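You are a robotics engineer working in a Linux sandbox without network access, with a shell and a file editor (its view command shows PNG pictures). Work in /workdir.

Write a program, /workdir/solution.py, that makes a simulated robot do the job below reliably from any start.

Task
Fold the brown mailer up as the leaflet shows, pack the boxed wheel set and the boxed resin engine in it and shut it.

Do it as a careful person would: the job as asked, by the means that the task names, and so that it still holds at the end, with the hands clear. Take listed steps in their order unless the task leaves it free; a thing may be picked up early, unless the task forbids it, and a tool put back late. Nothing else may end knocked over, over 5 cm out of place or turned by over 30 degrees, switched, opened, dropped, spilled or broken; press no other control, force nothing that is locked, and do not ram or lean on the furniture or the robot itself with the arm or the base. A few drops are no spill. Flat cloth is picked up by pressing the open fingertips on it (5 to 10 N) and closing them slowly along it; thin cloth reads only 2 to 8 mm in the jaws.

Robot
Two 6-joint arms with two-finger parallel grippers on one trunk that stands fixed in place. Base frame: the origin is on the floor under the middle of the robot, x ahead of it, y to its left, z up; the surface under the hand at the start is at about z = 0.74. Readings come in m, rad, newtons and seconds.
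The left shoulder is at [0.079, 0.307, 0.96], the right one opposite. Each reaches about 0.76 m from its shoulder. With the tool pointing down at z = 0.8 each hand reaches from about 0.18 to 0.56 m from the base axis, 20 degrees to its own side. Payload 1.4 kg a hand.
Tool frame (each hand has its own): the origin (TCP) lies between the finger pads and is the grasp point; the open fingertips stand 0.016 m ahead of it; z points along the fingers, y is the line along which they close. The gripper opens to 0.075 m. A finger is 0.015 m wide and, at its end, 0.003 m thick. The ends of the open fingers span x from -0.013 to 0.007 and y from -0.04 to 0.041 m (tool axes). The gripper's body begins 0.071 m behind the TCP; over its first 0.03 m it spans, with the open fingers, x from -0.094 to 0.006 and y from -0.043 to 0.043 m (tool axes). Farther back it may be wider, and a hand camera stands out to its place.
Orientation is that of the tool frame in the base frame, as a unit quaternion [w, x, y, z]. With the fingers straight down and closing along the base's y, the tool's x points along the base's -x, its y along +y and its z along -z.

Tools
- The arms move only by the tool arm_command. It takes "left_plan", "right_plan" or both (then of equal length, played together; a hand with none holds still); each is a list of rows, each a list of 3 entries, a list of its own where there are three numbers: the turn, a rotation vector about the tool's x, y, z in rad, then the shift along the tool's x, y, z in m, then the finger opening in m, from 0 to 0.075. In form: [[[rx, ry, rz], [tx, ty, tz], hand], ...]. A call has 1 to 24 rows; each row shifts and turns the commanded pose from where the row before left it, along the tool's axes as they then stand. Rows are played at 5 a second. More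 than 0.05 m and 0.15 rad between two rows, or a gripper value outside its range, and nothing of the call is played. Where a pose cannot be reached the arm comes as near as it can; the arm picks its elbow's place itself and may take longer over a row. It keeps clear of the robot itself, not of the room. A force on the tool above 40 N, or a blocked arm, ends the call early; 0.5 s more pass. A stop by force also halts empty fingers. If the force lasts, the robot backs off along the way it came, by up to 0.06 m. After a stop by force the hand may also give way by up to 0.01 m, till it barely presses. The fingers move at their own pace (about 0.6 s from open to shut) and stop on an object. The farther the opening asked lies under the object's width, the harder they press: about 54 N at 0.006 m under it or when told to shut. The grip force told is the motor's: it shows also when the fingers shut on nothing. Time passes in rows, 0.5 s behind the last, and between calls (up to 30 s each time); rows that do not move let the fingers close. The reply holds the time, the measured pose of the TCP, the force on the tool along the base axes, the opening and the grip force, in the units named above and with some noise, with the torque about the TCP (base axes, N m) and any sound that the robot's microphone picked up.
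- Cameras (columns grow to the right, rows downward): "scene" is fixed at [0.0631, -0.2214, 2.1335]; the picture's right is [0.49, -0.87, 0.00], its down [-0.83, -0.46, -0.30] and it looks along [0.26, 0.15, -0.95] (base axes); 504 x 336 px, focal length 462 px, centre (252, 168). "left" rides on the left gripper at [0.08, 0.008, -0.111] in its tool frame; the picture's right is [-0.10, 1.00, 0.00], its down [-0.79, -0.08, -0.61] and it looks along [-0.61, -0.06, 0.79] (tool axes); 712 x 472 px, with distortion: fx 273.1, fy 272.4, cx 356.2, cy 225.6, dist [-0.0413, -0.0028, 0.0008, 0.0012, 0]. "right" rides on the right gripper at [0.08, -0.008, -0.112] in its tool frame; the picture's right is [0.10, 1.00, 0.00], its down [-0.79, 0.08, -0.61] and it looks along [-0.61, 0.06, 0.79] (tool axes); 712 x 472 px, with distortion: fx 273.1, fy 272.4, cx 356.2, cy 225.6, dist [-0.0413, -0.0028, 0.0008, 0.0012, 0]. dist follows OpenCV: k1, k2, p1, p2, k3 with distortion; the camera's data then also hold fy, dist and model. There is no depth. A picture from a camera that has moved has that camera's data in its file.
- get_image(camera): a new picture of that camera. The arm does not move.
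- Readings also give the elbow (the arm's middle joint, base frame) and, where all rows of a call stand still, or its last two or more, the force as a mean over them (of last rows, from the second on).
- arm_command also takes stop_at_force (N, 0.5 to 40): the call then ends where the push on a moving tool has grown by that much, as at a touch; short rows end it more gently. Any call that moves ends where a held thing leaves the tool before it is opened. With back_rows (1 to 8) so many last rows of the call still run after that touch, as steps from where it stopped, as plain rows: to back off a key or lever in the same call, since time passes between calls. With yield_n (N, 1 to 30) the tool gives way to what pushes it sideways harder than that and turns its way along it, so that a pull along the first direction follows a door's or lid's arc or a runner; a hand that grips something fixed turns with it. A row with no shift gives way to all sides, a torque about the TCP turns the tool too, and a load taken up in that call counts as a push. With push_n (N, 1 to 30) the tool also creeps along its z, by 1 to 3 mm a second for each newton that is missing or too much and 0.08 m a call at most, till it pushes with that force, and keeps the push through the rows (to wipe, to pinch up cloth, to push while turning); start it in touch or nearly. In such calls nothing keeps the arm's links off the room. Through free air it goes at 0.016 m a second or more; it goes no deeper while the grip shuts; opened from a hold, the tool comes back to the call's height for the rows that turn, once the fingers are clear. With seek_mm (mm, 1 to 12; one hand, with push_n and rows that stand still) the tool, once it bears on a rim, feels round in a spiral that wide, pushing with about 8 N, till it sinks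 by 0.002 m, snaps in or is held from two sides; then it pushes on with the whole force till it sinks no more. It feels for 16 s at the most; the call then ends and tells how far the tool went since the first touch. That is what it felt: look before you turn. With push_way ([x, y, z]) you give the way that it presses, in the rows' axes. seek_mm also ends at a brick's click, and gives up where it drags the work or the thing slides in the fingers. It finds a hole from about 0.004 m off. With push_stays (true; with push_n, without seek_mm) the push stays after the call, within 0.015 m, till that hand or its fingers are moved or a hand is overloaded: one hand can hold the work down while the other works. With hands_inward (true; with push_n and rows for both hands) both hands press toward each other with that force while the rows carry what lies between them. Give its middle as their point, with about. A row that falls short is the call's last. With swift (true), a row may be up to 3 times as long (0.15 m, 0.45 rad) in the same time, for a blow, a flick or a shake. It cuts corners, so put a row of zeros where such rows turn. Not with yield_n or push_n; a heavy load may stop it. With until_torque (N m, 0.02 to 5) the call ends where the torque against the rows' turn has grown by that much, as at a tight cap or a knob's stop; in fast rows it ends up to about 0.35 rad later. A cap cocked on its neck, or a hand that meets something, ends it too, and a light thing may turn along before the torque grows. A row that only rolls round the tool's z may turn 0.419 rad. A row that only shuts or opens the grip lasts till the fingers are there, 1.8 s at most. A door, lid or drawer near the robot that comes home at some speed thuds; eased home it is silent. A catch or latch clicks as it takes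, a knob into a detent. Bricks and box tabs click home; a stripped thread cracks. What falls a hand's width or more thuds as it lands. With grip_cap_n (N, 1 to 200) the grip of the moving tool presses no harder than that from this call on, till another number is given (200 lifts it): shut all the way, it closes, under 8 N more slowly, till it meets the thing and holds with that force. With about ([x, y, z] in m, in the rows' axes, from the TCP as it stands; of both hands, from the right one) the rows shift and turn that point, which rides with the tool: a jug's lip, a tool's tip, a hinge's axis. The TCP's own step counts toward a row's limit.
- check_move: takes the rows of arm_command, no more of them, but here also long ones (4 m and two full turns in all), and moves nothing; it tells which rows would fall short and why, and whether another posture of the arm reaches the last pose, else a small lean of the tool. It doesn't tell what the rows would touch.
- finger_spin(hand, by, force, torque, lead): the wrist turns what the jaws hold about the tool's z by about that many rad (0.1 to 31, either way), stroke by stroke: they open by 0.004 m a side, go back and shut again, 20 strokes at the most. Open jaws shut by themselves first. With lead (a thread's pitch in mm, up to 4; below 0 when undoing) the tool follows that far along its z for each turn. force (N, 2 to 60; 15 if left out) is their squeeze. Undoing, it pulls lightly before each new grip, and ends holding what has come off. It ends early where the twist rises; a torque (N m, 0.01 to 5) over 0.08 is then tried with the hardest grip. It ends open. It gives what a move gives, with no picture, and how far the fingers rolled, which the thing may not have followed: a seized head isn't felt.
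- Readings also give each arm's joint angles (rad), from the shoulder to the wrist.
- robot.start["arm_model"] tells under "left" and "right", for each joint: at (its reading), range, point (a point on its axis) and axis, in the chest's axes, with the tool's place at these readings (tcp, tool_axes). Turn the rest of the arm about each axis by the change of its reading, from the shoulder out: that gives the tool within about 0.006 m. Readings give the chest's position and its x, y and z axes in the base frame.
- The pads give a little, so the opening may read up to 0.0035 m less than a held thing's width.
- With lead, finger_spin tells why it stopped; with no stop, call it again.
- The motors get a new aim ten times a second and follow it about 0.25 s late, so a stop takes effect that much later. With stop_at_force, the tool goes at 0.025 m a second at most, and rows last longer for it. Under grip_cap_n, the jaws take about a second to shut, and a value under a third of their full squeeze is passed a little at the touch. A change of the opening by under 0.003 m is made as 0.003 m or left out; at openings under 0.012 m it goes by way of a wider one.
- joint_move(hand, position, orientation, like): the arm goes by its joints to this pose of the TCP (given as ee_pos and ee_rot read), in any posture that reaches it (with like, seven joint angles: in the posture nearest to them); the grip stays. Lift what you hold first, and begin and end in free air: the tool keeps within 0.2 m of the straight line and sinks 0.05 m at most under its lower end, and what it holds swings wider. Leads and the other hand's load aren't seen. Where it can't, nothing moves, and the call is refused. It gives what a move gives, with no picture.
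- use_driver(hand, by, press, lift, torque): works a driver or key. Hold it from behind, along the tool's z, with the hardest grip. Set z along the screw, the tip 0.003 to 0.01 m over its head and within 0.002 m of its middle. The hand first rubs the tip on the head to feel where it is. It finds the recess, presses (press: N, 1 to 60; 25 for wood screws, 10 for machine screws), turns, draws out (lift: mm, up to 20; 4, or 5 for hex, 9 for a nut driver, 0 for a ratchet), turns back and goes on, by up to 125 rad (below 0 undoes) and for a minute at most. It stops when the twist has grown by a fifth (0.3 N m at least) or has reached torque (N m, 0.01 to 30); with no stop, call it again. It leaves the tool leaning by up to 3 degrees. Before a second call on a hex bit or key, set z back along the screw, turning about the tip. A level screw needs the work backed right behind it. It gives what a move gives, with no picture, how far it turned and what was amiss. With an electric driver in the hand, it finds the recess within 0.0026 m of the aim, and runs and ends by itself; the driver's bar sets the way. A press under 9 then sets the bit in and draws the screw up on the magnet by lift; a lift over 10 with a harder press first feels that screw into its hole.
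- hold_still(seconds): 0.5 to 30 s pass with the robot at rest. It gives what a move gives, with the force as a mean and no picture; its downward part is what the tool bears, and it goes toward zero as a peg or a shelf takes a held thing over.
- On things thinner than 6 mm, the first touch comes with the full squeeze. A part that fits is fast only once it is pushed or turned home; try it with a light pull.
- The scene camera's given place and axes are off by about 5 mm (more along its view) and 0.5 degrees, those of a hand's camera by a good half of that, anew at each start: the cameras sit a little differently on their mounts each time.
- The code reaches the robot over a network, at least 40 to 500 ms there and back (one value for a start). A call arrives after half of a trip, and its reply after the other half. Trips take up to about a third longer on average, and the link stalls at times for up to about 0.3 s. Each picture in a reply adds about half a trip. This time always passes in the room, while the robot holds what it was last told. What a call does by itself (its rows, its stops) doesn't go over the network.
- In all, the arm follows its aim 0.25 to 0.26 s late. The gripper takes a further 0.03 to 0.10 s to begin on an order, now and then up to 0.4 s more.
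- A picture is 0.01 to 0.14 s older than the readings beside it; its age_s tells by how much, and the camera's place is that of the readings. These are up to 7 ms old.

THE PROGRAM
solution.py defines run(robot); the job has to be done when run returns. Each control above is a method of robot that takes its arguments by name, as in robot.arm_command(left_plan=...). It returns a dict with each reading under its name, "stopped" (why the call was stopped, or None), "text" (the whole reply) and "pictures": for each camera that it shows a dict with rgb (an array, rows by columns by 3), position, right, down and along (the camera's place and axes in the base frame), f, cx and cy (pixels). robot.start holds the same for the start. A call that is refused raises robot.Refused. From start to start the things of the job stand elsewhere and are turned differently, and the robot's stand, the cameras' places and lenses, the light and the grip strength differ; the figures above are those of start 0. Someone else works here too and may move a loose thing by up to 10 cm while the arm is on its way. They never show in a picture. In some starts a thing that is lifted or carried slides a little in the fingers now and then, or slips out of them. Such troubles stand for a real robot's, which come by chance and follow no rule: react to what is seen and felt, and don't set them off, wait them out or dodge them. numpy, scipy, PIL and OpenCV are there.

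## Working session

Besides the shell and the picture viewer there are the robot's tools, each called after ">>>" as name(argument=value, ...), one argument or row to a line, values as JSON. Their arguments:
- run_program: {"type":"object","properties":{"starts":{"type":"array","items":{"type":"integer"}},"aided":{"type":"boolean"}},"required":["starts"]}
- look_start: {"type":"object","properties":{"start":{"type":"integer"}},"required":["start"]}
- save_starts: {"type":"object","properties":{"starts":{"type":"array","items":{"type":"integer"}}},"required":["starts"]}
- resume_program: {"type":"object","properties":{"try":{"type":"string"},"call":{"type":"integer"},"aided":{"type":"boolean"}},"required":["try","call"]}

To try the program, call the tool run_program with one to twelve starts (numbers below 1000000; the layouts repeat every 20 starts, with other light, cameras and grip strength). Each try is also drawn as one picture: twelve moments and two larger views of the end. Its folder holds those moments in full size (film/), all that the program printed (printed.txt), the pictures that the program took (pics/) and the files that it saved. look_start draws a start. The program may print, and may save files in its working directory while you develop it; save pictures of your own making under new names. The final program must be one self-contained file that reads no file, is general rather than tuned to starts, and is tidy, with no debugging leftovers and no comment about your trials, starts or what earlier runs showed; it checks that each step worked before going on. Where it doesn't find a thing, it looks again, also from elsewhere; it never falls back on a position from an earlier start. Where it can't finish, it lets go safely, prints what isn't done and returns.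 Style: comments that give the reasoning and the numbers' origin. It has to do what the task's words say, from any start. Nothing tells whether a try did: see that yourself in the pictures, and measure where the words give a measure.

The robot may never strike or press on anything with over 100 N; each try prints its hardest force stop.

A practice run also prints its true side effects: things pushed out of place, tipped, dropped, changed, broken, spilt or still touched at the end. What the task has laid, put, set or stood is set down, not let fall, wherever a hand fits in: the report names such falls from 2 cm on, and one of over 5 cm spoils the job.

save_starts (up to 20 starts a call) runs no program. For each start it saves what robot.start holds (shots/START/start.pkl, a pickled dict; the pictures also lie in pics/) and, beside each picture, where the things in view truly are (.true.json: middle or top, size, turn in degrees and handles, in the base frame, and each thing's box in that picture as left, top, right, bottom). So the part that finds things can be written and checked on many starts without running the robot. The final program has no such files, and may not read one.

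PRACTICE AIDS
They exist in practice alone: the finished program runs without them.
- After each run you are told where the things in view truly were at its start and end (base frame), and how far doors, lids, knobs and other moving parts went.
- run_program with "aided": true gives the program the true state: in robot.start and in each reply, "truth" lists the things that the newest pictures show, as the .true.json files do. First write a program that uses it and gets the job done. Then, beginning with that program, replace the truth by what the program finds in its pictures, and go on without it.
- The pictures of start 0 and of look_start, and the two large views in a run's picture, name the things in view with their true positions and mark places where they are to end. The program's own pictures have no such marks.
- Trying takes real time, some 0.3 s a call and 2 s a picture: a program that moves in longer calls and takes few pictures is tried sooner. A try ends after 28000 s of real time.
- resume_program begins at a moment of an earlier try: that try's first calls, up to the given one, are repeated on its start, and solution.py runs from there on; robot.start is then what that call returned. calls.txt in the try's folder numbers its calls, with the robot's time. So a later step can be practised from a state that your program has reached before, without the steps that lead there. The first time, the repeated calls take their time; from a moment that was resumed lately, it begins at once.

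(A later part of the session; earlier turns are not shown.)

```bash
cd /workdir; cat src/c_rig.py; cat dev/dry.py; cat dev/steps.py
```

```text
# --------------------------------------------------------------------------- moving

class Trouble(Exception):
    """A move did not work; the step may be tried again."""


class Failure(Exception):
    """A step did not work in spite of new tries."""


class Pose(NamedTuple):
    """TCP, tool axes and opening of a hand, and the force (N) to push with at `contact` (tool frame)."""
    p: np.ndarray
    R: np.ndarray
    opening: float
    push: np.ndarray = np.zeros(3)
    contact: np.ndarray = np.zeros(3)

    def toward(self, other, share):
        """Part of the way to another pose, with the contact point going in a straight line."""
        p, _, opening, push, contact = (a + share * (b - a) for a, b in zip(self, other))
        R = self.R @ turn(share * rotvec(self.R.T @ other.R))
        return Pose(p + (self.R + share * (other.R - self.R) - R) @ contact, R, opening, push, contact)

    def rows_to(self, other, step):
        return max(np.linalg.norm(other.p - self.p) / step, abs(other.opening - self.opening) / (2 * step),
                   np.linalg.norm(rotvec(self.R.T @ other.R)) / min(0.13, 10 * step),
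                   np.linalg.norm(other.push - self.push) / min(4, 700 * step))


class Rig:
    """The two arms, moved by their true poses in the base frame."""

    # Corners of the hand in the tool frame: fingertips, palm and camera.
    OUTLINE = np.array([(x, s * y, z) for s in (-1, 1) for x, y, z in
                        ((4, 40, 16), (6, 55, -71), (-94, 55, -71), (105, 22, -102), (105, 22, -138))]) * MM

    def __init__(self, robot):
        self.robot, self.reading = robot, robot.start
        chest = np.array(robot.start["chest position"])
        self.arms = {h: Arm(robot.start["arm_model"][h], chest) for h in HANDS}
        self.calibration = Calibration(self.arms)
        self.command = {h: read_pose(robot.start, h) for h in HANDS}
        self.aim = {h: Pose(*self.command[h], OPEN) for h in HANDS}
        self.slack = {h: np.zeros(6) for h in HANDS}
        self.carrying, self.clicks = False, 0

    def joints(self, hand):
        return np.array(self.reading[hand + "_joint angles"])[Arm.JOINTS]

    def pose(self, hand):
        p, R = read_pose(self.reading, hand)
        shift, twist = self.calibration.error(hand, self.joints(hand))
        return Pose(p + shift, twist @ R, self.reading[hand + "_grip_width"])

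    def force(self, hand):
        """The force with which the contact point pushes, from how far the soft joints are bent."""
        arm, (p, R) = self.arms[hand], read_pose(self.reading, hand)
        q = arm.inverse(p, R, self.joints(hand))[0]
        bent = arm.inverse(*self.command[hand], q)[0] - q - self.slack[hand]
        return np.linalg.lstsq((arm.jacobian(q, p + R @ self.aim[hand].contact)[:3] / Arm.STIFFNESS).T, bent, rcond=None)[0]

    def look(self, camera):
        picture = self.robot.get_image(camera=camera)["pictures"][camera]
        arm = (self.joints(camera), read_pose(self.reading, camera), self.reading[camera + "_grip_width"]) if camera in HANDS else ()
        view = View(camera, picture, *arm)
        view.correct(self.calibration.basis(view)[0] @ self.calibration.x)
        return view

    def ease(self, hand, poses):
        """Least room that the poses leave: degrees to a joint's end, or mm to the table or the robot's own body."""
        arm, q, least = self.arms[hand], Arm.USUAL, np.inf
        for p, R, opening, push, contact in poses:
            table = (p + self.OUTLINE[self.OUTLINE[:, 2] < 0] @ R.T)[:, 2] - TABLE
            q = arm.inverse(p, R, q)[0]
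            shift, twist = self.calibration.error(hand, q)
            q, miss = arm.inverse(p - shift, twist.T @ R, q)
            led = arm.lead(q, p - shift + R @ contact, push)
            p, R, _, _ = arm.forward(led)
            ends = np.degrees(np.minimum(led - arm.limits[:, 0], arm.limits[:, 1] - led)) - [0, 0, 20, 0, 10, 0]
            x, _, z = (p + self.OUTLINE @ R.T).T
            body = np.where(z > 0.88, np.hypot(np.maximum(x - 0.15, 0), z - 0.88), x - 0.15) - 0.015
            least = min(least, ends.min() - 3 * miss / MM, body.min() / MM, table.min() / MM)
        return least

    def plan(self, paths, step):
        """Commanded poses, row by row, that lead each hand through its poses; None if out of reach."""
        rows = {h: [] for h in paths}
        q, last = {h: self.joints(h) for h in paths}, dict(self.aim)
        slack = dict(self.slack)
        for goals in zip(*paths.values()):
            goals = dict(zip(paths, goals))
            count = 1 + int(max(last[h].rows_to(goal, step) for h, goal in goals.items()))
            for (h, goal), i in itertools.product(goals.items(), range(count)):
                p, R, opening, push, contact = last[h].toward(goal, (i + 1) / count)
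                before = q[h]
                for _ in range(2):
                    shift, twist = self.calibration.error(h, q[h])
                    q[h], miss = self.arms[h].inverse(p - shift, twist.T @ R, q[h])
                # Fast rows are in free air, where the nearest pose will do.
                if miss > (0.03 if step > 0.014 else 0.01):
                    return None
                if rows[h]:
                    slack[h] = np.clip(slack[h] + 2 * (q[h] - before), -Arm.DRAG, Arm.DRAG)
                led = self.arms[h].lead(q[h] + slack[h], p - shift + R @ contact, push)
                rows[h].append(Pose(*self.arms[h].forward(led)[:2], opening))
            last.update(goals)
        self.slack = slack
        return rows

    def move(self, step=0.03, rest=0, squeeze=None, **paths):
        """Lead the named hands through a pose or a list of poses, by at most `step` m a row."""
        paths = {h: path if isinstance(path, list) else [path] for h, path in paths.items()}
        longest = max(map(len, paths.values()))
        paths = {h: path + path[-1:] * (longest - len(path)) for h, path in paths.items()}
        poses = self.plan(paths, step)
        if poses is None:
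            raise Trouble("a pose is out of reach")
        self.aim.update({h: path[-1] for h, path in paths.items()})
        self.play({h: rows + rows[-1:] * rest for h, rows in poses.items()}, squeeze)
        if step >= 0.02:
            for hand in paths:
                self.trim(hand)

    def trim(self, hand):
        """Rows are relative, so the command is known only by reckoning; in free air the readings correct it."""
        arm, reckoned = self.arms[hand], Pose(*self.command[hand], 0)
        q = arm.inverse(*read_pose(self.reading, hand), self.joints(hand))[0]
        seen = Pose(*arm.forward(q + self.slack[hand])[:2], 0)
        if np.linalg.norm(seen.p - reckoned.p) < 0.02:
            self.command[hand] = reckoned.toward(seen, 0.4)[:2]

    def sweep(self, most, step=0.01, **paths):
        """Move against a load: each leg pushes with the force felt on the last one, up to `most` N."""
        for goals in zip(*paths.values()):
            self.move(step, **{h: goal._replace(push=goal.push + limited(self.force(h), most)) for h, goal in zip(paths, goals)})

    def play(self, poses, squeeze):
        """Send commanded poses, 24 to a call."""
        options = {"grip_cap_n": squeeze} if squeeze else {}
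        while any(poses.values()):
            # After a stop the command starts again at the measured pose, so the way back may need several rows.
            now = {h: Pose(*self.command[h], poses[h][0].opening) for h in poses}
            count = int(max(now[h].rows_to(poses[h][0], 0.04) for h in poses))
            poses = {h: [now[h].toward(rows[0], (i + 1) / (count + 1)) for i in range(count)] + rows
                     for h, rows in poses.items()}
            plans = {h + "_plan": [self.row(h, *pose[:3]) for pose in rows[:24]] for h, rows in poses.items()}
            self.reading, options = self.robot.arm_command(**plans, **options), {}
            self.clicks += "click" in self.reading.get("heard", "")
            stop = self.reading["stopped"]
            short = {key.split()[0]: why for key, why in self.reading.items() if "out of reach" in key}
            played = int(re.search(r"\d+", stop or max(short.values(), default="24")).group())
            if stop:
                held = {h: Pose(*self.command[h], self.aim[h].opening) for h in HANDS}
                self.command = {h: read_pose(self.reading, h) for h in HANDS}
                # Card that swings between the fingers counts as a lost thing; that is no reason to give up.
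                if "held thing left" not in stop or self.carrying:
                    raise Trouble(f"a move ended early: {stop}")
                length = max(map(len, poses.values()))
                poses, played = {h: poses.get(h, [held[h]] * length) for h in HANDS}, played - 1
            elif short:
                # The call ends at a row that falls short, and the command stays where the arm got to.
                for h, rows in poses.items():
                    before, after = ([now[h]] + rows)[played - 1:played + 1]
                    shift, angle = map(float, re.search(r"by (\S+) m and (\S+) rad", short.get(h, "by 0 m and 0 rad")).groups())
                    missing = max(shift / (np.linalg.norm(after.p - before.p) + 1e-6),
                                  angle / (np.linalg.norm(rotvec(before.R.T @ after.R)) + 1e-6))
                    self.command[h] = after.toward(before, min(missing, 1))[:2]
                if played <= count:
                    raise Trouble(f"a move fell short: {max(short.values())}")
            poses = {h: rows[played:] for h, rows in poses.items()}

    def unwind(self, hand, pose):
        """Go by the joints to a pose in the usual posture, where rows cannot lead the arm there."""
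        like = np.insert(self.arms[hand].inverse(pose.p, pose.R, Arm.USUAL)[0], 2, 0)
        orientation = np.roll(Rotation.from_matrix(pose.R).as_quat(), 1)
        with suppress(self.robot.Refused):
            self.reading = self.robot.joint_move(hand=hand, position=pose.p.tolist(), orientation=orientation.tolist(),
                                                 like=like.tolist())
            self.command[hand], self.aim[hand] = pose[:2], self.pose(hand)

    def row(self, hand, p, R, opening):
        p0, R0 = self.command[hand]
        self.command[hand] = p, R
        return [rotvec(R0.T @ R).tolist(), (R0.T @ (p - p0)).tolist(), float(np.clip(opening, 0, OPEN))]


# kinematic dry run of solution.py: reach, body and arm-arm margins
import sys
D={}; exec(open('/workdir/dev/design.py').read(),D)
G={}; exec(open('/workdir/solution.py').read(),G); np=G['np']; import pickle,base64,os,traceback
n,prev,d=pickle.loads(base64.b64decode(G['STATE'])); Pose=G['Pose']; HANDS=G['HANDS']
job=object.__new__(G['Job']); job.__dict__.update(G['restore'](d)); rig=job.rig; rig.aim={h:Pose(*a) for h,a in rig.aim.items()}
class S:
    verbose=False; log=[]
    def __getattr__(s,k): return lambda **kw:{}
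spy=S(); spy.prev=prev; rig.robot=spy
for a in sys.argv[1:]:
    k,v=a.split('='); 
    if k=='x': job.mailer.state[0]=float(v)
    else: prev[k]=float(v)
G['sync'](job,spy)
for a in sys.argv[1:]:
    if a[:2]=='x=': job.mailer.state[0]=float(a[2:])
G['ckpt']=lambda *a:None; G['sync']=lambda *a,**k:None; rig.look=lambda c:None
Q={h:rig.joints(h) for h in HANDS}; cur={h:Pose(*rig.command[h],rig.aim[h].opening) for h in HANDS}; T=[0]; LAST=[0]
def where(): return '<'.join([f.name for f in traceback.extract_stack() if f.name not in('<module>','where','play','move','plan','go','step','experiment','fold','shut')][::-1][:3])
SRC=open('/workdir/solution.py').read().split('\n')
def play(poses,squeeze=None,*a,**k):
    bd=gap=99; jm=(99,)
    for i in range(max(map(len,poses.values()))):
        T[0]+=0.2
        for h in poses: cur[h]=poses[h][i]; Q[h]=rig.arms[h].inverse(cur[h].p,cur[h].R,Q[h])[0]
        for h in poses: l=rig.arms[h].limits; m=np.degrees(np.minimum(Q[h]-l[:,0],l[:,1]-Q[h])); jm=min(jm,(round(m.min()),h[0]+str(m.argmin()+1)))
        if i%2 and i<len(poses[h])-1: continue
        C={h:D['cloud'](h,cur[h],Q[h]) for h in HANDS}
        for h in poses: c,r=C[h]; bd=min(bd,(np.hypot(np.maximum(c[:,0]-150,0),np.maximum(c[:,2]-880,0))-r).min())
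        (a,ra),(b,rb)=C.values(); gap=min(gap,(np.linalg.norm(a[:,None]-b,axis=2)-ra[:,None]-rb).min())
    T[0]+=0.8
    for h in poses:
        r=rig.reading; rig.command[h]=cur[h][:2]; r[h+'_ee_pos']=cur[h].p; r[h+'_ee_rot']=np.roll(G['Rotation'].from_matrix(cur[h].R).as_quat(),1); r[h+'_joint angles']=np.insert(Q[h],2,0); r[h+'_grip_width']=cur[h].opening+(0.046 if squeeze==12 else 0); r[h+'_grasp_force']=10
    hits=[h[0]+':%s:%.0f(%s@%.0f)'%(k,*v) for h in HANDS for k,v in D['clear'](rig.aim[h]._replace(opening=max(rig.aim[h].opening,0.003)),job.mailer,lim=5).items() if v[2]>42 or k=='table' and v[0]<-3.5]
    if hits and hits!=LAST[0] and os.environ.get('NEAR'): print('near',*hits,where()[-50:])
    LAST[0]=hits
    if bd<20 or gap<15 or jm[0]<8: print('body %.0f gap %.0f'%(bd,gap),jm,where(),[SRC[f.lineno-1].strip()[:110] for f in traceback.extract_stack() if f.name==where().split('<')[0]][-1] if gap<15 else '')
rig.play=play; rig.pose=lambda h:Pose(*rig.aim[h][:2],rig.reading[h+'_grip_width'])
plan0=rig.plan
def plan(paths,step):
    r=plan0(paths,step)
    if r and step>=0.015:
        for h in r:
            worst={}
            for i,P in enumerate(r[h][2:]):
                q=rig.arms[h].inverse(P.p,P.R,Q[h])[0]; sh,tw=rig.calibration.error(h,q)
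                for k,v in D['clear'](P._replace(p=P.p+sh,R=tw@P.R),job.mailer,lim=3).items(): worst[k]=min(worst.get(k,(99,)),(*v,i+2))
            if worst: print('PATH',h,*['%s:%.0f(%s@%.0f row%d'%(k,*v)+'/%d)'%len(r[h]) for k,v in worst.items()],where()[:110])
    if r is None:
        print('UNREACHABLE',[['j%d:%.0f'%(x[2]+1,x[1]) for x in [D['reach'](h,P) for P in paths[h]]] for h in paths],where())
        for h in paths: Q[h]=D['reach'](h,paths[h][-1])[0]
        return {h:[Pose(*rig.arms[h].forward(Q[h])[:2],paths[h][-1].opening)] for h in paths}
    return r
rig.plan=plan
IT={k.name:(np.array([prev[k.name[:5]][0]/1000,prev[k.name[:5]][1]/1000,.74]),np.radians(prev[k.name[:5]][3])) for k in G['ITEMS']}
G['find_item']=lambda v,kind,m,floor=0:(kind._replace(origin=IT[kind.name][0],yaw=IT[kind.name][1]),0.8*(floor==0))
J=G['Job']; slide0,fetch0,seat0=J.slide,J.fetch,J.seat
def _slide(j): slide0(j); IT[j.item.name]=(np.array([.45,.345*np.sign(j.item.origin[1]),.74]),j.item.yaw); return 1
def _fetch(j):
    if not fetch0(j): IT[j.item.name]=(j.mailer.origin,0)
def _seat(j,h): seat0(j,h); rig.clicks+=1
def _tr(j): j.views={h:None for h in HANDS}; return True
J.slide,J.fetch,J.seat,J.track,J.check_grip=_slide,_fetch,_seat,_tr,lambda *a:None
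J.note=lambda j,w:print('--',w,round(T[0])); rig.trim=lambda h:None; rig.carrying=False
G['experiment'](job,spy); print('dry ok, %.0f s'%T[0])
print(*[l for l in G['_lines'] if l.startswith(('tilt','TROU'))],sep='\n')
import sys,glob,re,time
print(time.strftime('%T'))
for d in sorted(glob.glob(f'/workdir/runs/{sys.argv[1]}*')):
    print('==',d[14:]); out=[]; prev={}
    for l in open(d+'/log.txt').read().split('\n'):
        if l.startswith('STEP'): out.append(re.sub(r'\b(the|of|off|table|within|over|wall|lid(?= t=\d+ ))\b ','',l[5:])+':')
        elif not out: continue
        elif l.startswith('  M'):
            m,a=l[4:].split(')',1); a=dict(x.split('=') for x in a.split('|')[0].split())
            out[-1]+=' '+m.replace(' ','')+')'+' '.join(k+v for k,v in a.items() if abs(int(v)-int(prev.get(k,0)))>3)+('|'+l.split('|')[1] if '|' in l else ''); prev=a
        elif l.startswith('TROUBLE'): out[-1]+=' !'+l[8:90]
        elif l.startswith('[('): out[-1]+=' END '+l[-(70 if 'Failure' in l else 250):]
        elif l.startswith('  item'): out[-1]+=l[6:].replace(', ',',')
        elif re.match(r'\d+ .*\{',l):
            t=l[l.index('{'):]; k='short' if 'reach' in t else 'lost' if 'held thing' in t else 'click' if 'click' in t else t[:70]
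            if '['+k not in out[-1]: out[-1]+=' [%s %s]'%(k,l.split()[0])
    print('\n'.join(o for o in out[-int(sys.argv[2]) if len(sys.argv)>2 else 0:] if 'bring' not in o or 'END' in o or '!' in o))
```

```bash
cd /workdir; cat src/e_fold.py
```

```text
    def press(self, hand, point, R, force, opening=75, finger=0, above=60):
        """Come down on the card and bear on it."""
        self.glide(**{hand: [self.at(hand, (*point, z), R, opening, finger) for z in (above, 14)]})
        self.rig.move(step=0.005, rest=1, **{hand: [self.at(hand, (*point, 1), R, opening, finger, (0, 0, -f)) for f in (0, force)]})

    def lift(self, *hands, by=0.06):
        rig = self.rig
        free = {h: Pose(*rig.pose(h)[:2], rig.aim[h].opening) for h in hands}
        rig.move(step=0.02, **{h: [pose._replace(p=pose.p + [0, 0, z]) for z in (0.004, by)] for h, pose in free.items()})

    def anchor(self, hand, y=47):
        self.press(hand, (-8, y), rot("x", -15) @ pointing(0, 21), 15, 4, above=130)

    def shove(self, **ends):
        """Slide what the fingertips bear on along the table; its friction takes about 0.4 of their load."""
        rig = self.rig
        pulls = {h: -0.4 * end.push[2] * unit((end.p - rig.aim[h].p) * [1, 1, 0]) for h, end in ends.items()}
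        for _ in range(4):
            rig.move(step=0.012, rest=2, **{h: end._replace(push=end.push + pulls[h]) for h, end in ends.items()})
            if all(np.linalg.norm((end.p - rig.pose(h).p)[:2]) < 0.007 for h, end in ends.items()):
                break
            # The soft arm has stopped short: pull with what it takes, but not so hard that the fingertips slip.
            pulls = {h: limited(rig.force(h) * [1, 1, 0], -0.8 * end.push[2]) for h, end in ends.items()}

    def drag(self, x):
        """Slide and turn the mailer with a hand on each of its flat sides, or on a wing where the side is too near."""
        near = {h: self.at(h, (10, 130, 0), DOWN).p[0] < 0.28 and self.mailer["back"] < 5 for h in HANDS}

        def poses(z, force=0):
            return {h: self.at(h, (175, 112, z) if near[h] else (10, 130, z),
                               pointing(-97 + 25 * near[h] - SIDE[h] * np.degrees(self.mailer.state[2]), 28), 4, 0, (0, 0, -force))
                    for h in HANDS}

        self.glide(**poses(90))
        self.glide(**poses(14))
        for force in (0, 6):
            self.rig.move(step=0.005, **poses(1, force))
        self.mailer.state[:3] = x, 0, 0
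        self.shove(**poses(1, 6))
        self.lift(*HANDS, by=0.09)

    def carry(self, x):
        """Slide and turn the mailer by its raised front wall."""
        hand = "left" if self.mailer.state[1] > 0 else "right"
        grip = "front", (-104, 28), edgewise(-15, 1)
        self.aside(OTHER[hand])
        self.take(hand, *grip, 36)
        self.mailer.state[:3] = x, 0, 0
        self.bend(hand, *grip, [{}], down=1.5, rest=3)
        self.leave(hand)

    def centre(self, near, far, slack=1):
        """Bring the mailer square before the robot, between `near` and `far` m ahead."""
        def there():
            x, y, yaw = self.mailer.state[:3]
            return near < x < far and abs(y) < 0.022 * slack and abs(yaw) < np.radians(4) * slack

        flat = all(self.mailer[hand + " outer"] < 15 for hand in HANDS)
        self.step("bring the mailer within reach", there, self.drag if flat else self.carry, (near + far) / 2, tries=5)

    def tip_up(self, hand, panel, point, outward, azimuth, inside, length, lean=55):
        """Bear on the card at `point`, `inside` mm from a crease, pinch the far edge of its panel and tip it up."""
        rig = self.rig
        outward, angle = np.array([*outward, 0]), self.mailer[panel_name(hand, panel)]
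        finger, width = -np.sign(pointing(azimuth)[:, 1] @ outward), inside + length * np.cos(np.radians(angle))
        flat = angle < 14
        start = -3.3 if flat else -1.5

        def pose(degrees, opening, force, z=1, shared=False, under=0):
            R = turn(np.cross(outward, [0, 0, 1]) * np.radians(degrees)) @ pointing(azimuth, tilt)
            p = self.at(hand, (*point, z), R, opening, finger, (0, 0, -force))
            return p._replace(opening=max(opening - under, 0) * MM, contact=p.contact * [1, 0.6 if shared else 1, 1])

        eases = {}
        for tilt in (20, 23, 26):
            eases[tilt] = rig.ease(hand, [pose(start, 75, 19), pose(lean / 2, width, 19), pose(lean, width, 17)])
        tilt = max(eases, key=eases.get)
        LOG("tilt", panel, {k: round(v) for k, v in eases.items()})
        self.glide(**{hand: [pose(start, 75, 0, z) for z in (80, 15)], OTHER[hand]: self.park(OTHER[hand])})
        rig.move(step=0.004, rest=1, **{hand: [pose(start, 75, 0), pose(start, 75, 19, shared=flat)]})
        while True:
            rig.move(step=0.005, rest=3, squeeze=13 if flat else 10, **{hand: pose(start, width, 19, shared=flat, under=8)})
            felt = min(width, rig.pose(hand).opening / MM)
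            if flat or width <= 10 or rig.reading[hand + "_grasp_force"] > 5 and felt > width - 6:
                break
            width = max(10, width - (8 if width > 45 else 16))
        rig.move(step=0.001, **{hand: pose(start + 4, felt, 19, under=10)})
        # A panel that already stands steeply slides up the closing finger till it is upright.
        lean = lean if felt > 25 else 20
        while lean > 40 and rig.ease(hand, [pose(lean, felt, 17)]) < 0:
            lean -= 3
        rig.move(step=0.008, rest=3 if felt > 25 else 12, **{hand: pose(lean, felt, 17, under=14)})
        rig.move(step=0.01, squeeze=200, **{hand: [pose(lean / 2, max(felt, 20), 12), pose(0, 75, 6)]})
        self.lift(hand, by=0.07)
        self.expect(hand, **{panel: 62 if felt <= 25 else 21 + 0.6 * angle})

    def take(self, hand, panel, point, R, opening=30, away=0.04, rise=0.05):
        """Slide the open fingers over a panel and grip it by its faces."""
        rig = self.rig
        pose = self.on(hand, panel, (*point, 0), R, opening)
        near = pose._replace(p=pose.p - away * pose.R[:, 2])
        self.glide(**{hand: [near._replace(p=near.p + [0, 0, rise]), near]})
        rig.move(step=0.008, **{hand: pose})
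        rig.move(step=0.005, rest=2, squeeze=200, **{hand: pose._replace(opening=0)})
        self.check_grip(hand)

    def check_grip(self, hand):
        """Gripped card reads about 2 mm in the jaws."""
        if self.rig.pose(hand).opening < MM:
            raise Trouble("the fingers missed the card")

    def bend(self, hand, panel, point, R, stages, down=5, inward=0, rest=1):
        """Lead a gripped panel through the given fold angles, bearing down so that the bottom stays on the table."""
        path = []
        for folds in stages:
            change = self.mailer.folded(hand, **folds).state - self.mailer.state
            count = 1 + int(np.degrees(np.abs(change).max()) / 15)
            for _ in range(count):
                self.mailer = self.mailer.moved(change / count)
                path.append(self.on(hand, panel, (*point, 0), R, push=(0, -inward, -down)))
        self.rig.move(step=0.01, rest=rest, **{hand: path})

    def leave(self, hand, away=0.04, opening=0.03):
        """Open and draw back along the fingers, then up."""
        rig = self.rig
        pose = Pose(*rig.pose(hand)[:2], opening)
        rig.move(step=0.008, rest=1, **{hand: pose})
        pose = pose._replace(p=pose.p - away * pose.R[:, 2])
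        rig.move(step=0.015, **{hand: [pose, pose._replace(p=pose.p + [0, 0, 0.05])]})

    def expect(self, hand, **folds):
        self.mailer = self.mailer.folded(hand, **folds)

    def tip_ear(self, hand):
        self.tip_up(hand, "back ear", (82, 80), (0, 1), 0, 10, 53)

    def start_back(self, hand):
        def ease(R):
            first = self.on(hand, "back ear", (84, 121, 0), R)
            near = first._replace(p=first.p - 0.03 * first.R[:, 2] + [0, 0, 0.02])
            return self.rig.ease(hand, [near, first] + [self.on(hand, "back ear", (84, 121, 0), R, push=(0, 0, -5), **s) for s in stages])

        self.aside(OTHER[hand])
        for end in (96, 88, 78, 66, 56):
            stages = [dict(back=35, back_ear=58), dict(back=55, back_ear=48), dict(back=end, back_ear=96 - 0.87 * end)]
            R = max((edgewise(azimuth, -1) for azimuth in range(-100, -151, -5)), key=ease)
            if ease(R) > 4:
                break
        grip = "back ear", (84, 121), R
        self.take(hand, *grip, 40, 0.03, 0.02)
        self.bend(hand, *grip, stages, rest=8)
        self.bend(hand, *grip, [dict(back=end / 2, back_ear=60)], down=2)
        self.leave(hand, 0.03)

    def hook_side(self, hand):
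        self.tip_up(hand, "inner", (-3, 158), (0, 1), 0, 5, 62)

    def tip_front(self, hand):
        self.tip_up(hand, "front", (-49, 55), (-1, 0), -90, 8, 63, 50)

    def raise_front(self, hand):
        """Carry the wall's edge up on the pad of a finger, then push the wall far over with its tip."""
        R, now = toward(12, -28, 92), min(self.mailer["front"], 60)

        def pose(point, push=(0, 0, 0)):
            return self.at(hand, point, R, 36, -np.sign(R[0, 1]), push)

        def on_edge(angle, ahead, below, force=0):
            return pose(self.place(hand, "front", (-119, 35, 0), front=angle) + [ahead, 0, -below], (force, 0, 0))

        def on_face(angle, x, force=0):
            return pose(self.place(hand, "front", (x, 35, -2), front=angle), rot("y", angle) @ [0, 0, force])

        self.aside(hand)
        self.press(OTHER[hand], (28, 60), pointing(-90, 35), 22, 4, above=110)
        self.glide(**{hand: [on_edge(now, -14, -50), on_edge(now, -14, 17)]})
        self.rig.move(step=0.007, **{hand: [on_edge(now, 2, 17), on_edge(now / 2 + 31, 2, 13, 2), on_edge(62, 2, 10, 3.5),
                                            on_face(78, -111, 3.5), on_face(100, -111, 3.5)]})
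        self.rig.move(step=0.007, rest=15, **{hand: [on_face(122, -107, 3.5), on_face(142, -106, 5)]})
        self.rig.move(step=0.012, **{hand: [on_face(122, -107), on_face(100, -111), on_edge(62, 2, 10)]})
        self.lift(*HANDS)
        self.expect(hand, front=82)

    def fold_front_ear(self, hand):
        self.press(OTHER[hand], (0, 150), pointing(-90, 30), 15, above=110)
        now = self.mailer[hand + " front ear"]
        self.expect(hand, front_ear=np.clip(18, now, now + 24))
        grip = "front ear", (-93, 113), edgewise(-10, -1)
        self.take(hand, *grip, 50)
        self.bend(hand, *grip, [dict(front=86, front_ear=40), dict(front_ear=116)], rest=15)
        self.bend(hand, *grip, [dict(front_ear=75)], down=2)
        self.leave(hand, opening=0.04)
        self.lift(OTHER[hand])
        self.expect(hand, front=82, front_ear=65)

    def raise_back(self, hand):
        self.press(OTHER[hand], (-15, 161), pointing(-90, 45), 15, 36, above=110)
        grip = "back ear", (91, 122), edgewise(-123, -1)
        self.take(hand, *grip, 26)
        self.bend(hand, *grip, [dict(back=a, back_ear=b) for a, b in ((55, 55), (80, 25), (90, 0), (115, -4), (140, -10))], down=8, rest=25)
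        self.bend(hand, *grip, [dict(back=90, back_ear=0)])
        self.finish_back_ear(hand, grip)

    def fold_back_ear(self, hand):
        self.press(OTHER[hand], (-12, 150), pointing(-90, 35), 15, 60, above=110)
        self.expect(hand, back_ear=max(20, self.mailer[hand + " back ear"]))
        grip = "back ear", (91, 133), edgewise(-120, -1)
        self.take(hand, *grip, 52)
        self.finish_back_ear(hand, grip)

    def finish_back_ear(self, hand, grip):
        self.bend(hand, *grip, [dict(back=86, back_ear=60), dict(back_ear=116)], rest=15)
        self.bend(hand, *grip, [dict(back_ear=66)], down=2)
        self.leave(hand, 0.005, 0.024)
        self.lift(OTHER[hand])
        self.expect(hand, back=77)

    def straighten_wing(self, hand):
        """Bend a wing of the lid back that has been brushed forward, into the way of the side wall."""
        self.aside(hand)
        self.anchor(OTHER[hand], 38)
        grip = "wing", (185, 121), edgewise(-135, -1)
        self.take(hand, *grip, 40)
        self.bend(hand, *grip, [dict(wing=-27, lid=10)], down=0, rest=5)
        self.bend(hand, *grip, [dict(wing=-11, lid=0)], down=0)
        self.leave(hand, 0.045)
        self.lift(OTHER[hand], by=0.13)

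    def raise_side(self, hand):
        rig = self.rig
        self.aside(hand)
        self.anchor(OTHER[hand])
        grip = ("inner", (-15, 190), edgewise(-68, -1))
        under = [self.at(hand, (-15, y, z), rot("x", 35) @ grip[2], 30, 1) for y, z in ((245, 80), (245, 14), (240, 8), (192, 8))]
        self.glide(**{hand: under[:2]})
        self.mailer = self.mailer.folded(hand, outer=6, top=2, inner=33)
        rig.move(step=0.008, rest=2, squeeze=200, **{hand: under[2:] + [self.on(hand, "inner", (-15, 190, 0), grip[2], w) for w in (16, 0)]})
        self.bend(hand, *grip, [dict(outer=30, top=4, inner=45), dict(outer=102, top=0, inner=-2)], down=0, inward=2.5, rest=12)
        self.bend(hand, *grip, [dict(outer=55, top=1, inner=18)], down=0)
        self.leave(hand, 0.04, 0.05)
        self.lift(OTHER[hand], by=0.12)
        self.expect(hand, outer=46, inner=21)

    def pinching(self, hand, outer, top, inner, force=0, low=124):
        folds = dict(outer=outer, top=top, inner=inner)
        tip = self.place(hand, "inner", (-5, 197, -1.4), **folds)
        _, across, up = (self.place(hand, "outer", (-5, low, -1.4), **folds) - tip) * [1, 1, -1]
        lean = min(57, np.degrees(np.arctan2(up, across)))
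        pose = self.at(hand, tip, rot("x", -lean) @ pointing(0, 24), np.hypot(up, across), -1, (0, -force, 0))
        return pose._replace(contact=pose.contact * [1, 0, 1])

    def meet_side(self, hand):
        now = [self.mailer[f"{hand} {name}"] for name in ("outer", "top", "inner")]
        pose, out = self.pinching(hand, *np.minimum(now, (90, 4, 32))), self.mailer.axes[:, 1] * SIDE[hand]
        self.glide(**{hand: [pose._replace(p=pose.p + 0.05 * out + [0, 0, 0.05]), pose._replace(p=pose.p + 0.03 * out)]})
        return pose

    def overbend_side(self, hand):
        self.aside(hand)
        self.anchor(OTHER[hand], 62)
        path = [self.pinching(hand, *a) for a in ((70, 3, 28, 0, 128), (95, 4, 32, 1, 132), (112, 4, 32, 2, 134), (123, 4, 32, 2.5, 134))]
        self.rig.move(step=0.012, rest=12, **{hand: [self.meet_side(hand)] + path})
        pose, out = self.pinching(hand, 65, 2, 20), self.mailer.axes[:, 1] * SIDE[hand]
        self.rig.move(step=0.015, **{hand: [self.pinching(hand, 95, 3, 22), pose, pose._replace(p=pose.p + 0.05 * out + [0, 0, 0.03])]})
        self.lift(OTHER[hand], by=0.14)
        self.expect(hand, outer=59, front_ear=78, back_ear=78, front=63, back=58)

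    def erect(self, hand, wall):
        grip = {"front": ("front ear", (-90, 122), edgewise(-8, -1)), "back": ("back ear", (90, 127), edgewise(-130, -1))}[wall]
        self.take(hand, *grip, 26, 0.045)
        self.bend(hand, *grip, [{wall: 90, wall + "_ear": 90}], down=5)

    def seat(self, hand):
        rig, other = self.rig, OTHER[hand]
        R = rot("x", -48) @ pointing(0, 24)

        def prop(y, z, opening, down=0):
            return self.at(other, (-3, -y, z), R, opening, 1, (0, 0, -down))

        def ridge(z, force=0):
            return self.at(hand, (-24, wall - 6, z), toward(14, 0, 230), 1, 0, (0, 0, -force))

        wall, clicks = self.tip(hand)[1], rig.clicks
        self.glide(**{other: [prop(-30, 150, 15), prop(20, 70, 15)]})
        rig.move(step=0.01, **{other: [prop(wall - 40, 20, 15), prop(wall - 22, 10, 15)]})
        rig.move(step=0.004, rest=1, **{other: [prop(wall - 22, 4, 15), prop(wall - 22, 4, 15, 10)]})
        foot, wall = wall - 22, self.tip(hand)[1]
        opening = (wall - 4.5 + self.tip(other, 1)[1]) / np.cos(np.radians(48))
        rig.move(step=0.004, rest=2, **{other: prop(foot, 4, opening, 10)})
        rig.move(step=0.01, **{hand: [self.at(hand, (-5, wall + 1, z), pointing(0, 24), 18) for z in (39, 39, 39, 85)] + [ridge(85)]})
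        rig.move(step=0.004, rest=2, **{hand: [ridge(69), ridge(67, 10)]})
        for extra, force in ((3.2, 24), (3.2, 28), (6.4, 8), (6.4, 26), (6.4, 31)):
            rig.move(step=0.004, rest=1, **{other: prop(foot, 4, opening + extra, 10)})
            rig.move(step=0.004, rest=4, **{hand: ridge(65, force)})
            if rig.clicks > clicks:
                break
        rig.move(step=0.004, rest=6, **{hand: ridge(65, 27)})
        self.lift(hand)
        rig.move(step=0.006, **{other: [prop(foot, 4, 12, 10), prop(foot, 8, 12)]})
        self.glide(**{other: [prop(50, 20, 12), prop(20, 70, 12), prop(-30, 150, 12)]})

    def tip(self, hand, finger=0):
        """Where a fingertip is, in the terms of `at`."""
        p, R, opening, *_ = self.rig.pose(hand)
        tip = p + R @ [4 * MM, finger * SIDE[hand] * opening / 2, 16 * MM]
        return (tip - self.mailer.origin) @ self.mailer.axes * [1, SIDE[hand], 1] / MM

    def clamping(self, hand, lean=0):
        return self.at(hand, (-5, 88.5, 38), rot("x", -lean) @ pointing(0, 24), 0, 0, (0, 0, -3))

    def roll(self, hand):
        rig, other, first = self.rig, OTHER[hand], not self.latched
        self.aside(hand)
        self.anchor(other, 47 if first else 38)
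        # An inner wall that hangs down from an earlier try has to be pushed up over the ears.
        force = 3 * (self.mailer[hand + " top"] + self.mailer[hand + " inner"] > 64)

        def stages(*folds):
            return [self.pinching(hand, *fold) for fold in folds]

        path = [self.meet_side(hand)] + stages((75, 4, 32, force), (87, 6, 45, force), (87, 8, 65, force / 2), (87, 9, 80))
        rig.move(step=0.009, rest=2, **{hand: path})
        self.expect(hand, outer=92, top=max(11, self.mailer[hand + " top"]), inner=max(54, self.mailer[hand + " inner"]),
                    front_ear=93, back_ear=93)
        if first:
            self.lift(other, by=0.13)
            self.survey(other)
            self.erect(other, "front")
            self.leave(other, 0.03, 0.026)
            self.survey(other)
            self.erect(other, "back")
        rig.move(step=0.006, **{hand: stages((90, 10, 102), (90, 13, 116), (90, 20, 128), (90, 35, 130))})
        rig.move(step=0.004, rest=3, **{hand: self.clamping(hand, 9)})
        for _ in range(2):
            # Fingers that have crept up to the fold have no lever on the inner wall: loosen them and wedge them down.
            p, R, opening, *_ = rig.pose(hand)
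            height = self.tip(hand)[2]
            if height > 46:
                deeper = p + R[:, 2] * (height - 35) * MM
                rig.move(step=0.004, rest=2, **{hand: [Pose(place, R, opening + 0.0045) for place in (p, deeper, deeper)]})
                rig.move(step=0.004, rest=3, **{hand: [Pose(deeper, R, 0), self.clamping(hand, 9)]})
        if first:
            self.leave(other, 0.02, 0.026)
        else:
            self.lift(other, by=0.13)
        rig.move(step=0.004, rest=5, **{hand: self.clamping(hand)})
        if rig.pose(hand).opening > 0.015:
            rig.move(step=0.01, **{hand: stages((90, 20, 128), (90, 10, 102), (87, 8, 65), (75, 4, 32), (55, 4, 32))})
            raise Trouble("the inner wall jams")
        self.expect(hand, outer=90, top=57, inner=123, front=88, back=88, front_ear=90, back_ear=90)

    def close_side(self, hand):
        """Roll a side over the ears, unless it already stands wedged there, and push its tabs into their slots."""
        outer, top, inner = (self.mailer[f"{hand} {name}"] for name in ("outer", "top", "inner"))
        clicks = self.rig.clicks
        if outer > 84 and top + inner > 165:
            self.glide(**{hand: [self.at(hand, (-5, 86, z), pointing(0, 24), 34) for z in (130, 85)]})
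            self.rig.move(step=0.008, rest=3, **{hand: [self.at(hand, (-5, 86, 38), pointing(0, 24), 34), self.clamping(hand)]})
        else:
            self.roll(hand)
        self.survey(OTHER[hand])
        try:
            self.seat(hand)
        finally:
            if self.rig.clicks > clicks:
                self.latched.add(hand)
                self.expect(hand, outer=90, top=88, inner=92, front=90, back=90, front_ear=90, back_ear=90)

    def press_home(self, hand):
        self.aside(OTHER[hand])
        path = [self.at(hand, (-10, 86, z), toward(18, 5, 180), 2, 0, (0, 0, -f)) for z, f in ((130, 0), (82, 0), (66, 0), (65, 25))]
        self.glide(**{hand: path[:2]})
        self.rig.move(step=0.004, rest=6, **{hand: path[2:]})
        self.lift(hand)

    def fold(self):
        def past(panel, degrees):
            return lambda: self.mailer[panel] > degrees

        if self.mailer["back"] < 31:
            self.step("raise an ear of the back wall", past("left back ear", 48), self.tip_ear, "left", ahead=(*self.flat, 1.3), tries=9)
        self.step("raise the back wall", past("back", 31), self.start_back, "left", ahead=(self.flat[0] - 0.01, self.flat[1] + 0.01, 1.8), tries=4)
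        for hand in HANDS:
            self.step(f"lift the {hand} side off the table", past(hand + " inner", 17), self.hook_side, hand, ahead=(0.362, 0.39), tries=5)
        self.step("tip the front wall up", past("front", 24), self.tip_front, "right", ahead=(0.362, 0.39), tries=8)
        self.step("stand the front wall up", past("front", 76), self.raise_front, "right", ahead=(0.36, 0.41))
        for hand in HANDS:
            self.step(f"fold the {hand} front ear", past(hand + " front ear", 52), self.fold_front_ear, hand, ahead=(0.36, 0.43))
        self.step("stand the back wall up", past("back", 70), self.raise_back, "left", ahead=(0.38, 0.41))
        for hand in HANDS:
            self.step(f"fold the {hand} back ear", past(hand + " back ear", 52), self.fold_back_ear, hand, ahead=(0.375, 0.415))
        self.step("raise the right side", past("right outer", 35), self.raise_side, "right", ahead=(0.385, 0.41))
        self.step("raise the left side", past("left outer", 35), self.raise_side, "left", ahead=(0.378, 0.42, 2))
        self.step("bend the right side in", past("right outer", 53), self.overbend_side, "right", ahead=(0.378, 0.42, 2))
        for hand in HANDS:
            if self.latched:
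                self.step(f"straighten the {hand} wing", lambda: self.mailer[hand + " wing"] < 4, self.straighten_wing, hand)
            self.step(f"roll the {hand} side over the ears", lambda: hand in self.latched, self.close_side, hand, ahead=(0.378, 0.42, 2))
        for hand in HANDS[::-1]:
            self.press_home(hand)
        self.survey()
        self.centre(0.38, 0.408, 1.3)
```

```bash
cd /workdir; for s in 48 40; do echo == $s; awk '/STEP .* shut the lid/{n++} n==1' runs/095_start$s/log.txt | cut -c1-170 | head -28; done; grep -n "def lead" -A12 src/a_geom.py
```

```text
== 48
STEP 540 shut the lid t=1133
541  L 22,1,213|85,1,242 F-0.7,-0.1,1.2 g70/0 R -84,414,184 F0.1,0.1,-0.5  
542  L 10,-2,158|64,-2,170 F0.2,-0.2,-1.7 g55/0 T=108 L=6 
543  L 3,-3,150|57,-3,162 F0.4,-0.1,-2.4 g55/0 T=114 L=8 B=91 
544  L -4,-3,142|41,-3,152 F0.0,0.1,-2.6 g46/2 T=117 L=10 
545  L -9,-4,138|28,-4,148 F-1.1,-0.1,-4.2 g39/3 M=(385,-12,0,-1,0) wheel=(389,24,3,179,0) resin=(391,-45,3,-1,0) T=118 L=17 
546  L -32,-4,122|6,-4,130 F-0.6,0.0,-5.8 g39/2 M=(384,-12,0,-1,0) wheel=(388,24,3,179,0) resin=(390,-45,3,-1,0) T=109 L=35 
547  L -45,-2,101|-7,-2,111 F1.1,0.0,-5.0 g39/2 M=(385,-12,0,-1,0) T=102 L=53 
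548  L -44,-1,91|-8,-1,105 F2.6,-0.1,-5.0 g39/1 M=(388,-12,0,-1,0) wheel=(392,25,3,179,0) resin=(394,-45,3,-1,0) T=103 L=59 
549  L -39,-3,86|-2,-3,105 F2.1,-0.1,-5.4 g42/1 M=(394,-12,0,0,0) wheel=(398,25,3,180,0) resin=(400,-46,3,0,0) T=105 L=58 F=91 
550  L -39,-4,78|-1,-4,100 F1.0,-0.2,-5.8 g44/1 M=(396,-12,0,0,0) wheel=(399,24,3,180,0) resin=(401,-47,3,0,0) T=106 L=62 F=90 
551  L -46,-3,68|-4,-3,89 F0.1,0.2,-4.7 g48/1 T=104 L=70 
552  R -51,211,239 F0.0,-0.1,0.0  
553 pic left  
554 pic right  
  M (396, -12, 0, 0, 0) F=90 B=91 L=70 T=104 lfe=90 lbe=90 lo=90 lt=94 li=86 lw=94 rfe=90 rbe=90 ro=90 rt=93 ri=86 rw=92
555  L -64,-3,71|-20,-3,79 F0.5,0.6,-2.5 g45/0 M=(395,-12,0,0,0) wheel=(398,25,3,180,0) T=100 L=78 lt=93 
556  L -76,-3,68|-15,-3,79 F-0.2,0.5,-0.9 g62/0 M=(396,-12,0,-1,0) wheel=(399,25,3,180,0) resin=(401,-46,3,0,0) L=77 
557  L -76,-3,65|-15,-3,76 F0.2,0.4,-1.5 g62/0 T=99 L=79 
558  L -77,-3,59|-16,-3,70 F0.7,0.5,-2.9 g62/0 T=95 L=84 
559  L -82,-4,49|-21,-4,59 F-0.5,0.3,-14.0 g62/2 M=(394,-12,0,-1,0) wheel=(397,25,3,180,0) resin=(399,-46,3,-1,0) F=89 T=88 L=91 
560  L -81,-5,150|-19,-5,160 F0.2,-0.1,-0.4 g62/0  
561  L -48,208,239 F-0.7,0.5,1.2 R -49,210,240 F-0.1,0.1,0.4  
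562 pic left  
563 pic right  
  M (394, -12, 0, -1, 0) F=89 B=91 L=91 T=88 lfe=90 lbe=90 lo=90 lt=93 li=86 lw=94 rfe=90 rbe=90 ro=90 rt=93 ri=86 rw=92
564  L -100,428,184 F0.1,0.3,-0.4 R -90,412,182 F-0.2,-0.1,1.0  
CKPT end 564
== 40
STEP 515 shut the lid t=1157
516  L 23,-0,215|88,0,245 F0.4,-0.2,0.1 g71/0 R -95,411,184 F0.0,0.2,-0.2  
517  L 13,-0,159|68,0,172 F-0.3,0.1,-1.5 g56/0 T=105 L=6 
518  L -1,-1,148|54,-1,160 F-0.5,0.2,-1.4 g56/0 T=112 L=8 B=91 
519  L -7,-1,143|38,-1,153 F-0.7,0.2,-2.1 g46/2 M=(381,-5,0,1,0) wheel=(392,30,3,-179,0) resin=(383,-41,3,-178,0) T=114 L=12 
520  L -11,-1,138|26,-1,148 F-2.0,0.3,-3.7 g39/2 M=(379,-5,0,1,0) wheel=(390,30,3,-179,0) resin=(381,-41,3,-179,0) T=116 L=18 
521  L -36,-1,120|2,-0,128 F-1.4,0.4,-4.6 g39/2 T=106 L=39 
522  L -49,2,97|-12,1,106 F0.1,0.5,-2.8 g39/0 T=97 L=58 
523  L -46,3,88|-10,3,102 F0.9,0.2,-1.9 g39/0 M=(385,-4,0,1,0) wheel=(396,31,3,-179,0) resin=(387,-40,3,-179,0) L=62 
524  L -45,2,81|-7,2,100 F0.9,0.0,-1.8 g42/1 M=(389,-4,0,1,0) wheel=(399,31,3,-179,0) resin=(391,-40,3,-178,0) L=63 
525  L -43,1,75|-6,1,96 F0.3,-0.0,-2.1 g42/1 M=(392,-5,0,1,0) wheel=(402,31,3,-179,0) resin=(394,-40,3,-178,0) T=95 L=66 
526  L -48,1,68|-5,1,89 F0.2,-0.4,-2.4 g48/1 M=(393,-5,0,1,0) wheel=(403,31,3,-179,0) T=85 L=71 
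527  R -52,210,240 F0.3,-0.3,-0.3  
528 pic left  
529 pic right  
  M (393, -5, 0, 1, 0) F=90 B=91 L=71 T=85 lfe=90 lbe=90 lo=90 lt=92 li=87 lw=93 rfe=90 rbe=90 ro=90 rt=93 ri=86 rw=92|rw+8
530  L -60,-1,76|-17,-1,84 F0.2,-0.1,-1.6 g44/0 M=(394,-5,0,1,0) resin=(395,-40,3,-178,0) T=77 L=73 
531  L -72,-3,73|-12,-3,85 F-0.6,-0.1,-1.6 g62/0 M=(395,-5,0,1,0) wheel=(404,31,3,-178,0) resin=(397,-40,3,-178,0) L=72 
532  L -75,-3,64|-14,-4,75 F-1.2,0.1,-1.5 g62/1 resin=(396,-40,3,-178,0) L=80 
533  L -77,-3,59|-16,-3,70 F-1.0,0.4,-2.9 g62/1 T=69 L=83 
534  L -78,-3,54|-17,-3,65 F-0.4,0.2,-15.5 g62/1 M=(394,-5,0,1,0) T=48 F=91 L=86 
535  L -76,-2,154|-15,-2,165 F-0.0,-0.1,0.0 g62/0 M=(393,-5,0,1,0) wheel=(403,31,3,-178,0) resin=(395,-41,3,-178,0) T=64 L=52 
536  L -48,208,238 F-0.9,0.7,1.9 R -49,210,238 F-0.2,0.4,1.1  
537 pic left  
538 pic right  
  M (393, -5, 0, 1, 0) F=91 B=91 L=52 T=64 lfe=90 lbe=90 lo=90 lt=92 li=87 lw=93 rfe=90 rbe=90 ro=90 rt=93 ri=86 rw=92|rw+18
113:    def lead(self, q, at, force):
114-        """The joint angles to command so that the soft arm stands at q and pushes with `force` at `at`."""
115-        q = q + force @ self.jacobian(q, at)[:3] / self.STIFFNESS
116-        return np.clip(q, self.limits[:, 0] + 0.03, self.limits[:, 1] - 0.03)
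117-
118-    def error_basis(self, q, at):
119-        """Shift of the point `at` and turn of the tool for each error term."""
120-        _, R, points, axes = self.forward(q)
121-        J = self.jacobian(q, at)
122-        # A joint sags with the lever of the hand's weight, here as a share of the longest lever.
123-        lever = dot(axes, np.cross(points[5] - points, [0, 0, -1.0]))[1:5] / [0.45, 0.3, 0.11, 0.04]
124-        tilt = np.vstack([np.cross(np.eye(3)[:2], at - points[0]).T, np.eye(3)[:, :2]])
125-        return np.hstack([J, J[:, 1:5] * lever, np.eye(6)[:, :3], tilt])
```

```bash
cd /workdir; ls -dt runs/* | head -40 | tr '\n' ' '; echo; for d in $(ls -d runs/08[0-9]* runs/09[0-4]*); do echo $d $(head -1 $d/log.txt | cut -c1-60) '...' $(grep STEP $d/log.txt | tail -1); done | cut -c1-150 | tail -42; sed -n 1,75p src/a_geom.py | grep -v '^$' | head -5; grep -n "wing\|flap" src/a_geom.py
```

```text
runs/095_start42 runs/095_start54 runs/095_start46 runs/095_start44 runs/095_start45 runs/095_start40 runs/095_start41 runs/095_start48 runs/094_start23 runs/094_start32 runs/094_start37 runs/094_start31 runs/094_start33 runs/094_start30 runs/093_start27 runs/093_start23 runs/093_start25 runs/093_start31 runs/093_start28 runs/093_start30 runs/092_start26 runs/092_start34 runs/092_start35 runs/092_start21 runs/092_start22 runs/092_start29 runs/091_start26 runs/091_start21 runs/091_start35 runs/091_start24 runs/091_start28 runs/091_start29 runs/091_start22 runs/091_start34 runs/090_start23 runs/090_start35 runs/090_start36 runs/090_start28 runs/089_start36 runs/089_start28 
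runs/081_start16 346 L 45,100,209|37,131,145 F-0.3,1.9,0.4 g72/0 R 41,104,21 ...
runs/082_start16 305 L -116,432,182 F-0.0,-0.1,1.2 R -72,61,81|-49,61,81 F-0 ...
runs/083_start16 333 R 21,132,127|81,132,127 F-0.1,-0.1,-0.3 g60/0 ...
runs/084_start16 359 L 49,55,242|89,55,240 F1.2,-1.3,-1.0 g40/0 M=(396,-11,0 ...
runs/085_start16 343 L -63,57,83|-45,57,83 F0.1,0.3,0.1 g18/0 M=(402,-10,0,0 ...
runs/086_start16 379 L 19,2,212|86,1,242 F0.9,-0.9,0.7 g73/0 ...
runs/087_start16 379 L 21,1,211|86,0,240 F0.5,-0.7,1.0 g71/0 ...
runs/088_start0 ...
runs/089_start23 1 M=(384,-44,0,-28,0) wheel=(580,222,0,-167,0) resin=(573,- ... STEP 72 bring the mailer within reach t=138
runs/089_start28 1 M=(254,-43,0,14,0) wheel=(387,225,0,115,0) resin=(441,-20 ... STEP 88 bring the mailer within reach t=158
runs/089_start35 1 M=(307,154,0,-20,0) wheel=(502,341,0,119,0) resin=(457,-2 ... STEP 70 bring the mailer within reach t=123
runs/089_start36 1 M=(390,-45,0,0,0) wheel=(571,188,0,-130,0) resin=(573,-28 ... STEP 120 raise the back wall t=236
runs/090_start23 1 M=(384,-44,0,-28,0) wheel=(580,222,0,-167,0) resin=(573,- ... STEP 544 roll the left side over the ears t=1153
runs/090_start28 1 M=(254,-43,0,14,0) wheel=(387,225,0,115,0) resin=(441,-20 ... STEP 132 raise the back wall t=245
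runs/090_start35 1 M=(307,154,0,-20,0) wheel=(502,341,0,119,0) resin=(457,-2 ... STEP 434 roll the left side over the ears t=879
runs/090_start36 1 M=(390,-45,0,0,0) wheel=(571,188,0,-130,0) resin=(573,-28 ... STEP 134 raise the back wall t=263
runs/091_start21 1 M=(407,-7,0,8,0) wheel=(630,296,0,58,0) resin=(651,-251,0 ... STEP 347 stand the front wall up t=627
runs/091_start22 1 M=(264,-11,0,-24,0) wheel=(441,213,0,124,0) resin=(524,-2 ... STEP 92 bring the mailer within reach t=155
runs/091_start24 1 M=(276,-104,0,18,0) wheel=(413,161,0,-80,0) resin=(447,-3 ... STEP 274 raise the back wall t=381
runs/091_start26 1 M=(309,83,0,18,0) wheel=(522,329,0,-111,0) resin=(491,-19 ... STEP 355 stand the front wall up t=641
runs/091_start28 1 M=(254,-43,0,14,0) wheel=(387,225,0,115,0) resin=(441,-20 ... STEP 195 raise the back wall t=366
runs/091_start29 1 M=(282,94,0,14,0) wheel=(381,300,0,38,0) resin=(423,-276, ... STEP 169 raise the back wall t=319
runs/091_start34 1 M=(253,-26,0,-26,0) wheel=(446,226,0,-135,0) resin=(469,- ... STEP 84 bring the mailer within reach t=110
runs/091_start35 1 M=(307,154,0,-20,0) wheel=(502,341,0,119,0) resin=(457,-2 ... STEP 333 stand the front wall up t=606
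runs/092_start21 1 M=(407,-7,0,8,0) wheel=(630,296,0,58,0) resin=(651,-251,0 ... STEP 462 bring the mailer within reach t=930
runs/092_start22 1 M=(264,-11,0,-24,0) wheel=(441,213,0,124,0) resin=(524,-2 ... STEP 279 stand the front wall up t=545
runs/092_start26 1 M=(309,83,0,18,0) wheel=(522,329,0,-111,0) resin=(491,-19 ... STEP 509 roll the right side over the ears t=1005
runs/092_start29 1 M=(282,94,0,14,0) wheel=(381,300,0,38,0) resin=(423,-276, ... STEP 290 stand the front wall up t=535
runs/092_start34 1 M=(253,-26,0,-26,0) wheel=(446,226,0,-135,0) resin=(469,- ... STEP 453 roll the left side over the ears t=860
runs/092_start35 1 M=(307,154,0,-20,0) wheel=(502,341,0,119,0) resin=(457,-2 ... STEP 478 bring the mailer within reach t=974
runs/093_start23 1 M=(384,-44,0,-28,0) wheel=(580,222,0,-167,0) resin=(573,- ... STEP 480 roll the right side over the ears t=1070
runs/093_start25 1 M=(344,-164,0,-1,0) wheel=(575,110,0,26,0) resin=(493,-43 ... STEP 464 roll the right side over the ears t=958
runs/093_start27 1 M=(302,84,0,-13,0) wheel=(571,209,0,-21,0) resin=(510,-31 ... STEP 549 shut the lid t=1216
runs/093_start28 1 M=(254,-43,0,14,0) wheel=(387,225,0,115,0) resin=(441,-20 ... STEP 422 roll the right side over the ears t=948
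runs/093_start30 1 M=(276,-22,0,1,0) wheel=(388,240,0,-169,0) resin=(477,-29 ... STEP 129 raise an ear of the back wall t=210
runs/093_start31 1 M=(315,55,0,-10,0) wheel=(482,265,0,-141,0) resin=(568,-2 ... STEP 410 roll the right side over the ears t=998
runs/094_start23 1 M=(384,-44,0,-28,0) wheel=(580,222,0,-167,0) resin=(573,- ... STEP 544 shut the lid t=1234
runs/094_start30 1 M=(276,-22,0,1,0) wheel=(388,240,0,-169,0) resin=(477,-29 ... STEP 210 fold the left front ear t=397
runs/094_start31 1 M=(315,55,0,-10,0) wheel=(482,265,0,-141,0) resin=(568,-2 ... STEP 409 roll the right side over the ears t=995
runs/094_start32 1 M=(316,52,0,9,0) wheel=(509,297,0,158,0) resin=(502,-194, ... STEP 516 shut the lid t=1118
runs/094_start33 1 M=(336,39,0,3,0) wheel=(502,267,0,129,0) resin=(510,-259, ... STEP 375 roll the right side over the ears t=866
runs/094_start37 1 M=(312,10,0,12,0) wheel=(518,260,0,20,0) resin=(520,-241, ... STEP 423 roll the right side over the ears t=1012
import itertools
import re
from contextlib import suppress
from typing import NamedTuple
import cv2
146:        "flap": ("lid", (229.2, 0), (0, -1), both([(229.2, 78.7), (264, 78.7), (274, 76), (281.3, 68.7), (284, 58.7)])),
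149:    wing = [(121, 83), (123, 91.5), (130.5, 106), (144, 120), (166, 136.3), (201.5, 136.3), (219, 83)]
157:                ("wing", "lid", 83, wing)):head: cannot open 'runs/088_start0/log.txt' for reading: No such file or directory
grep: runs/088_start0/log.txt: No such file or directory
```

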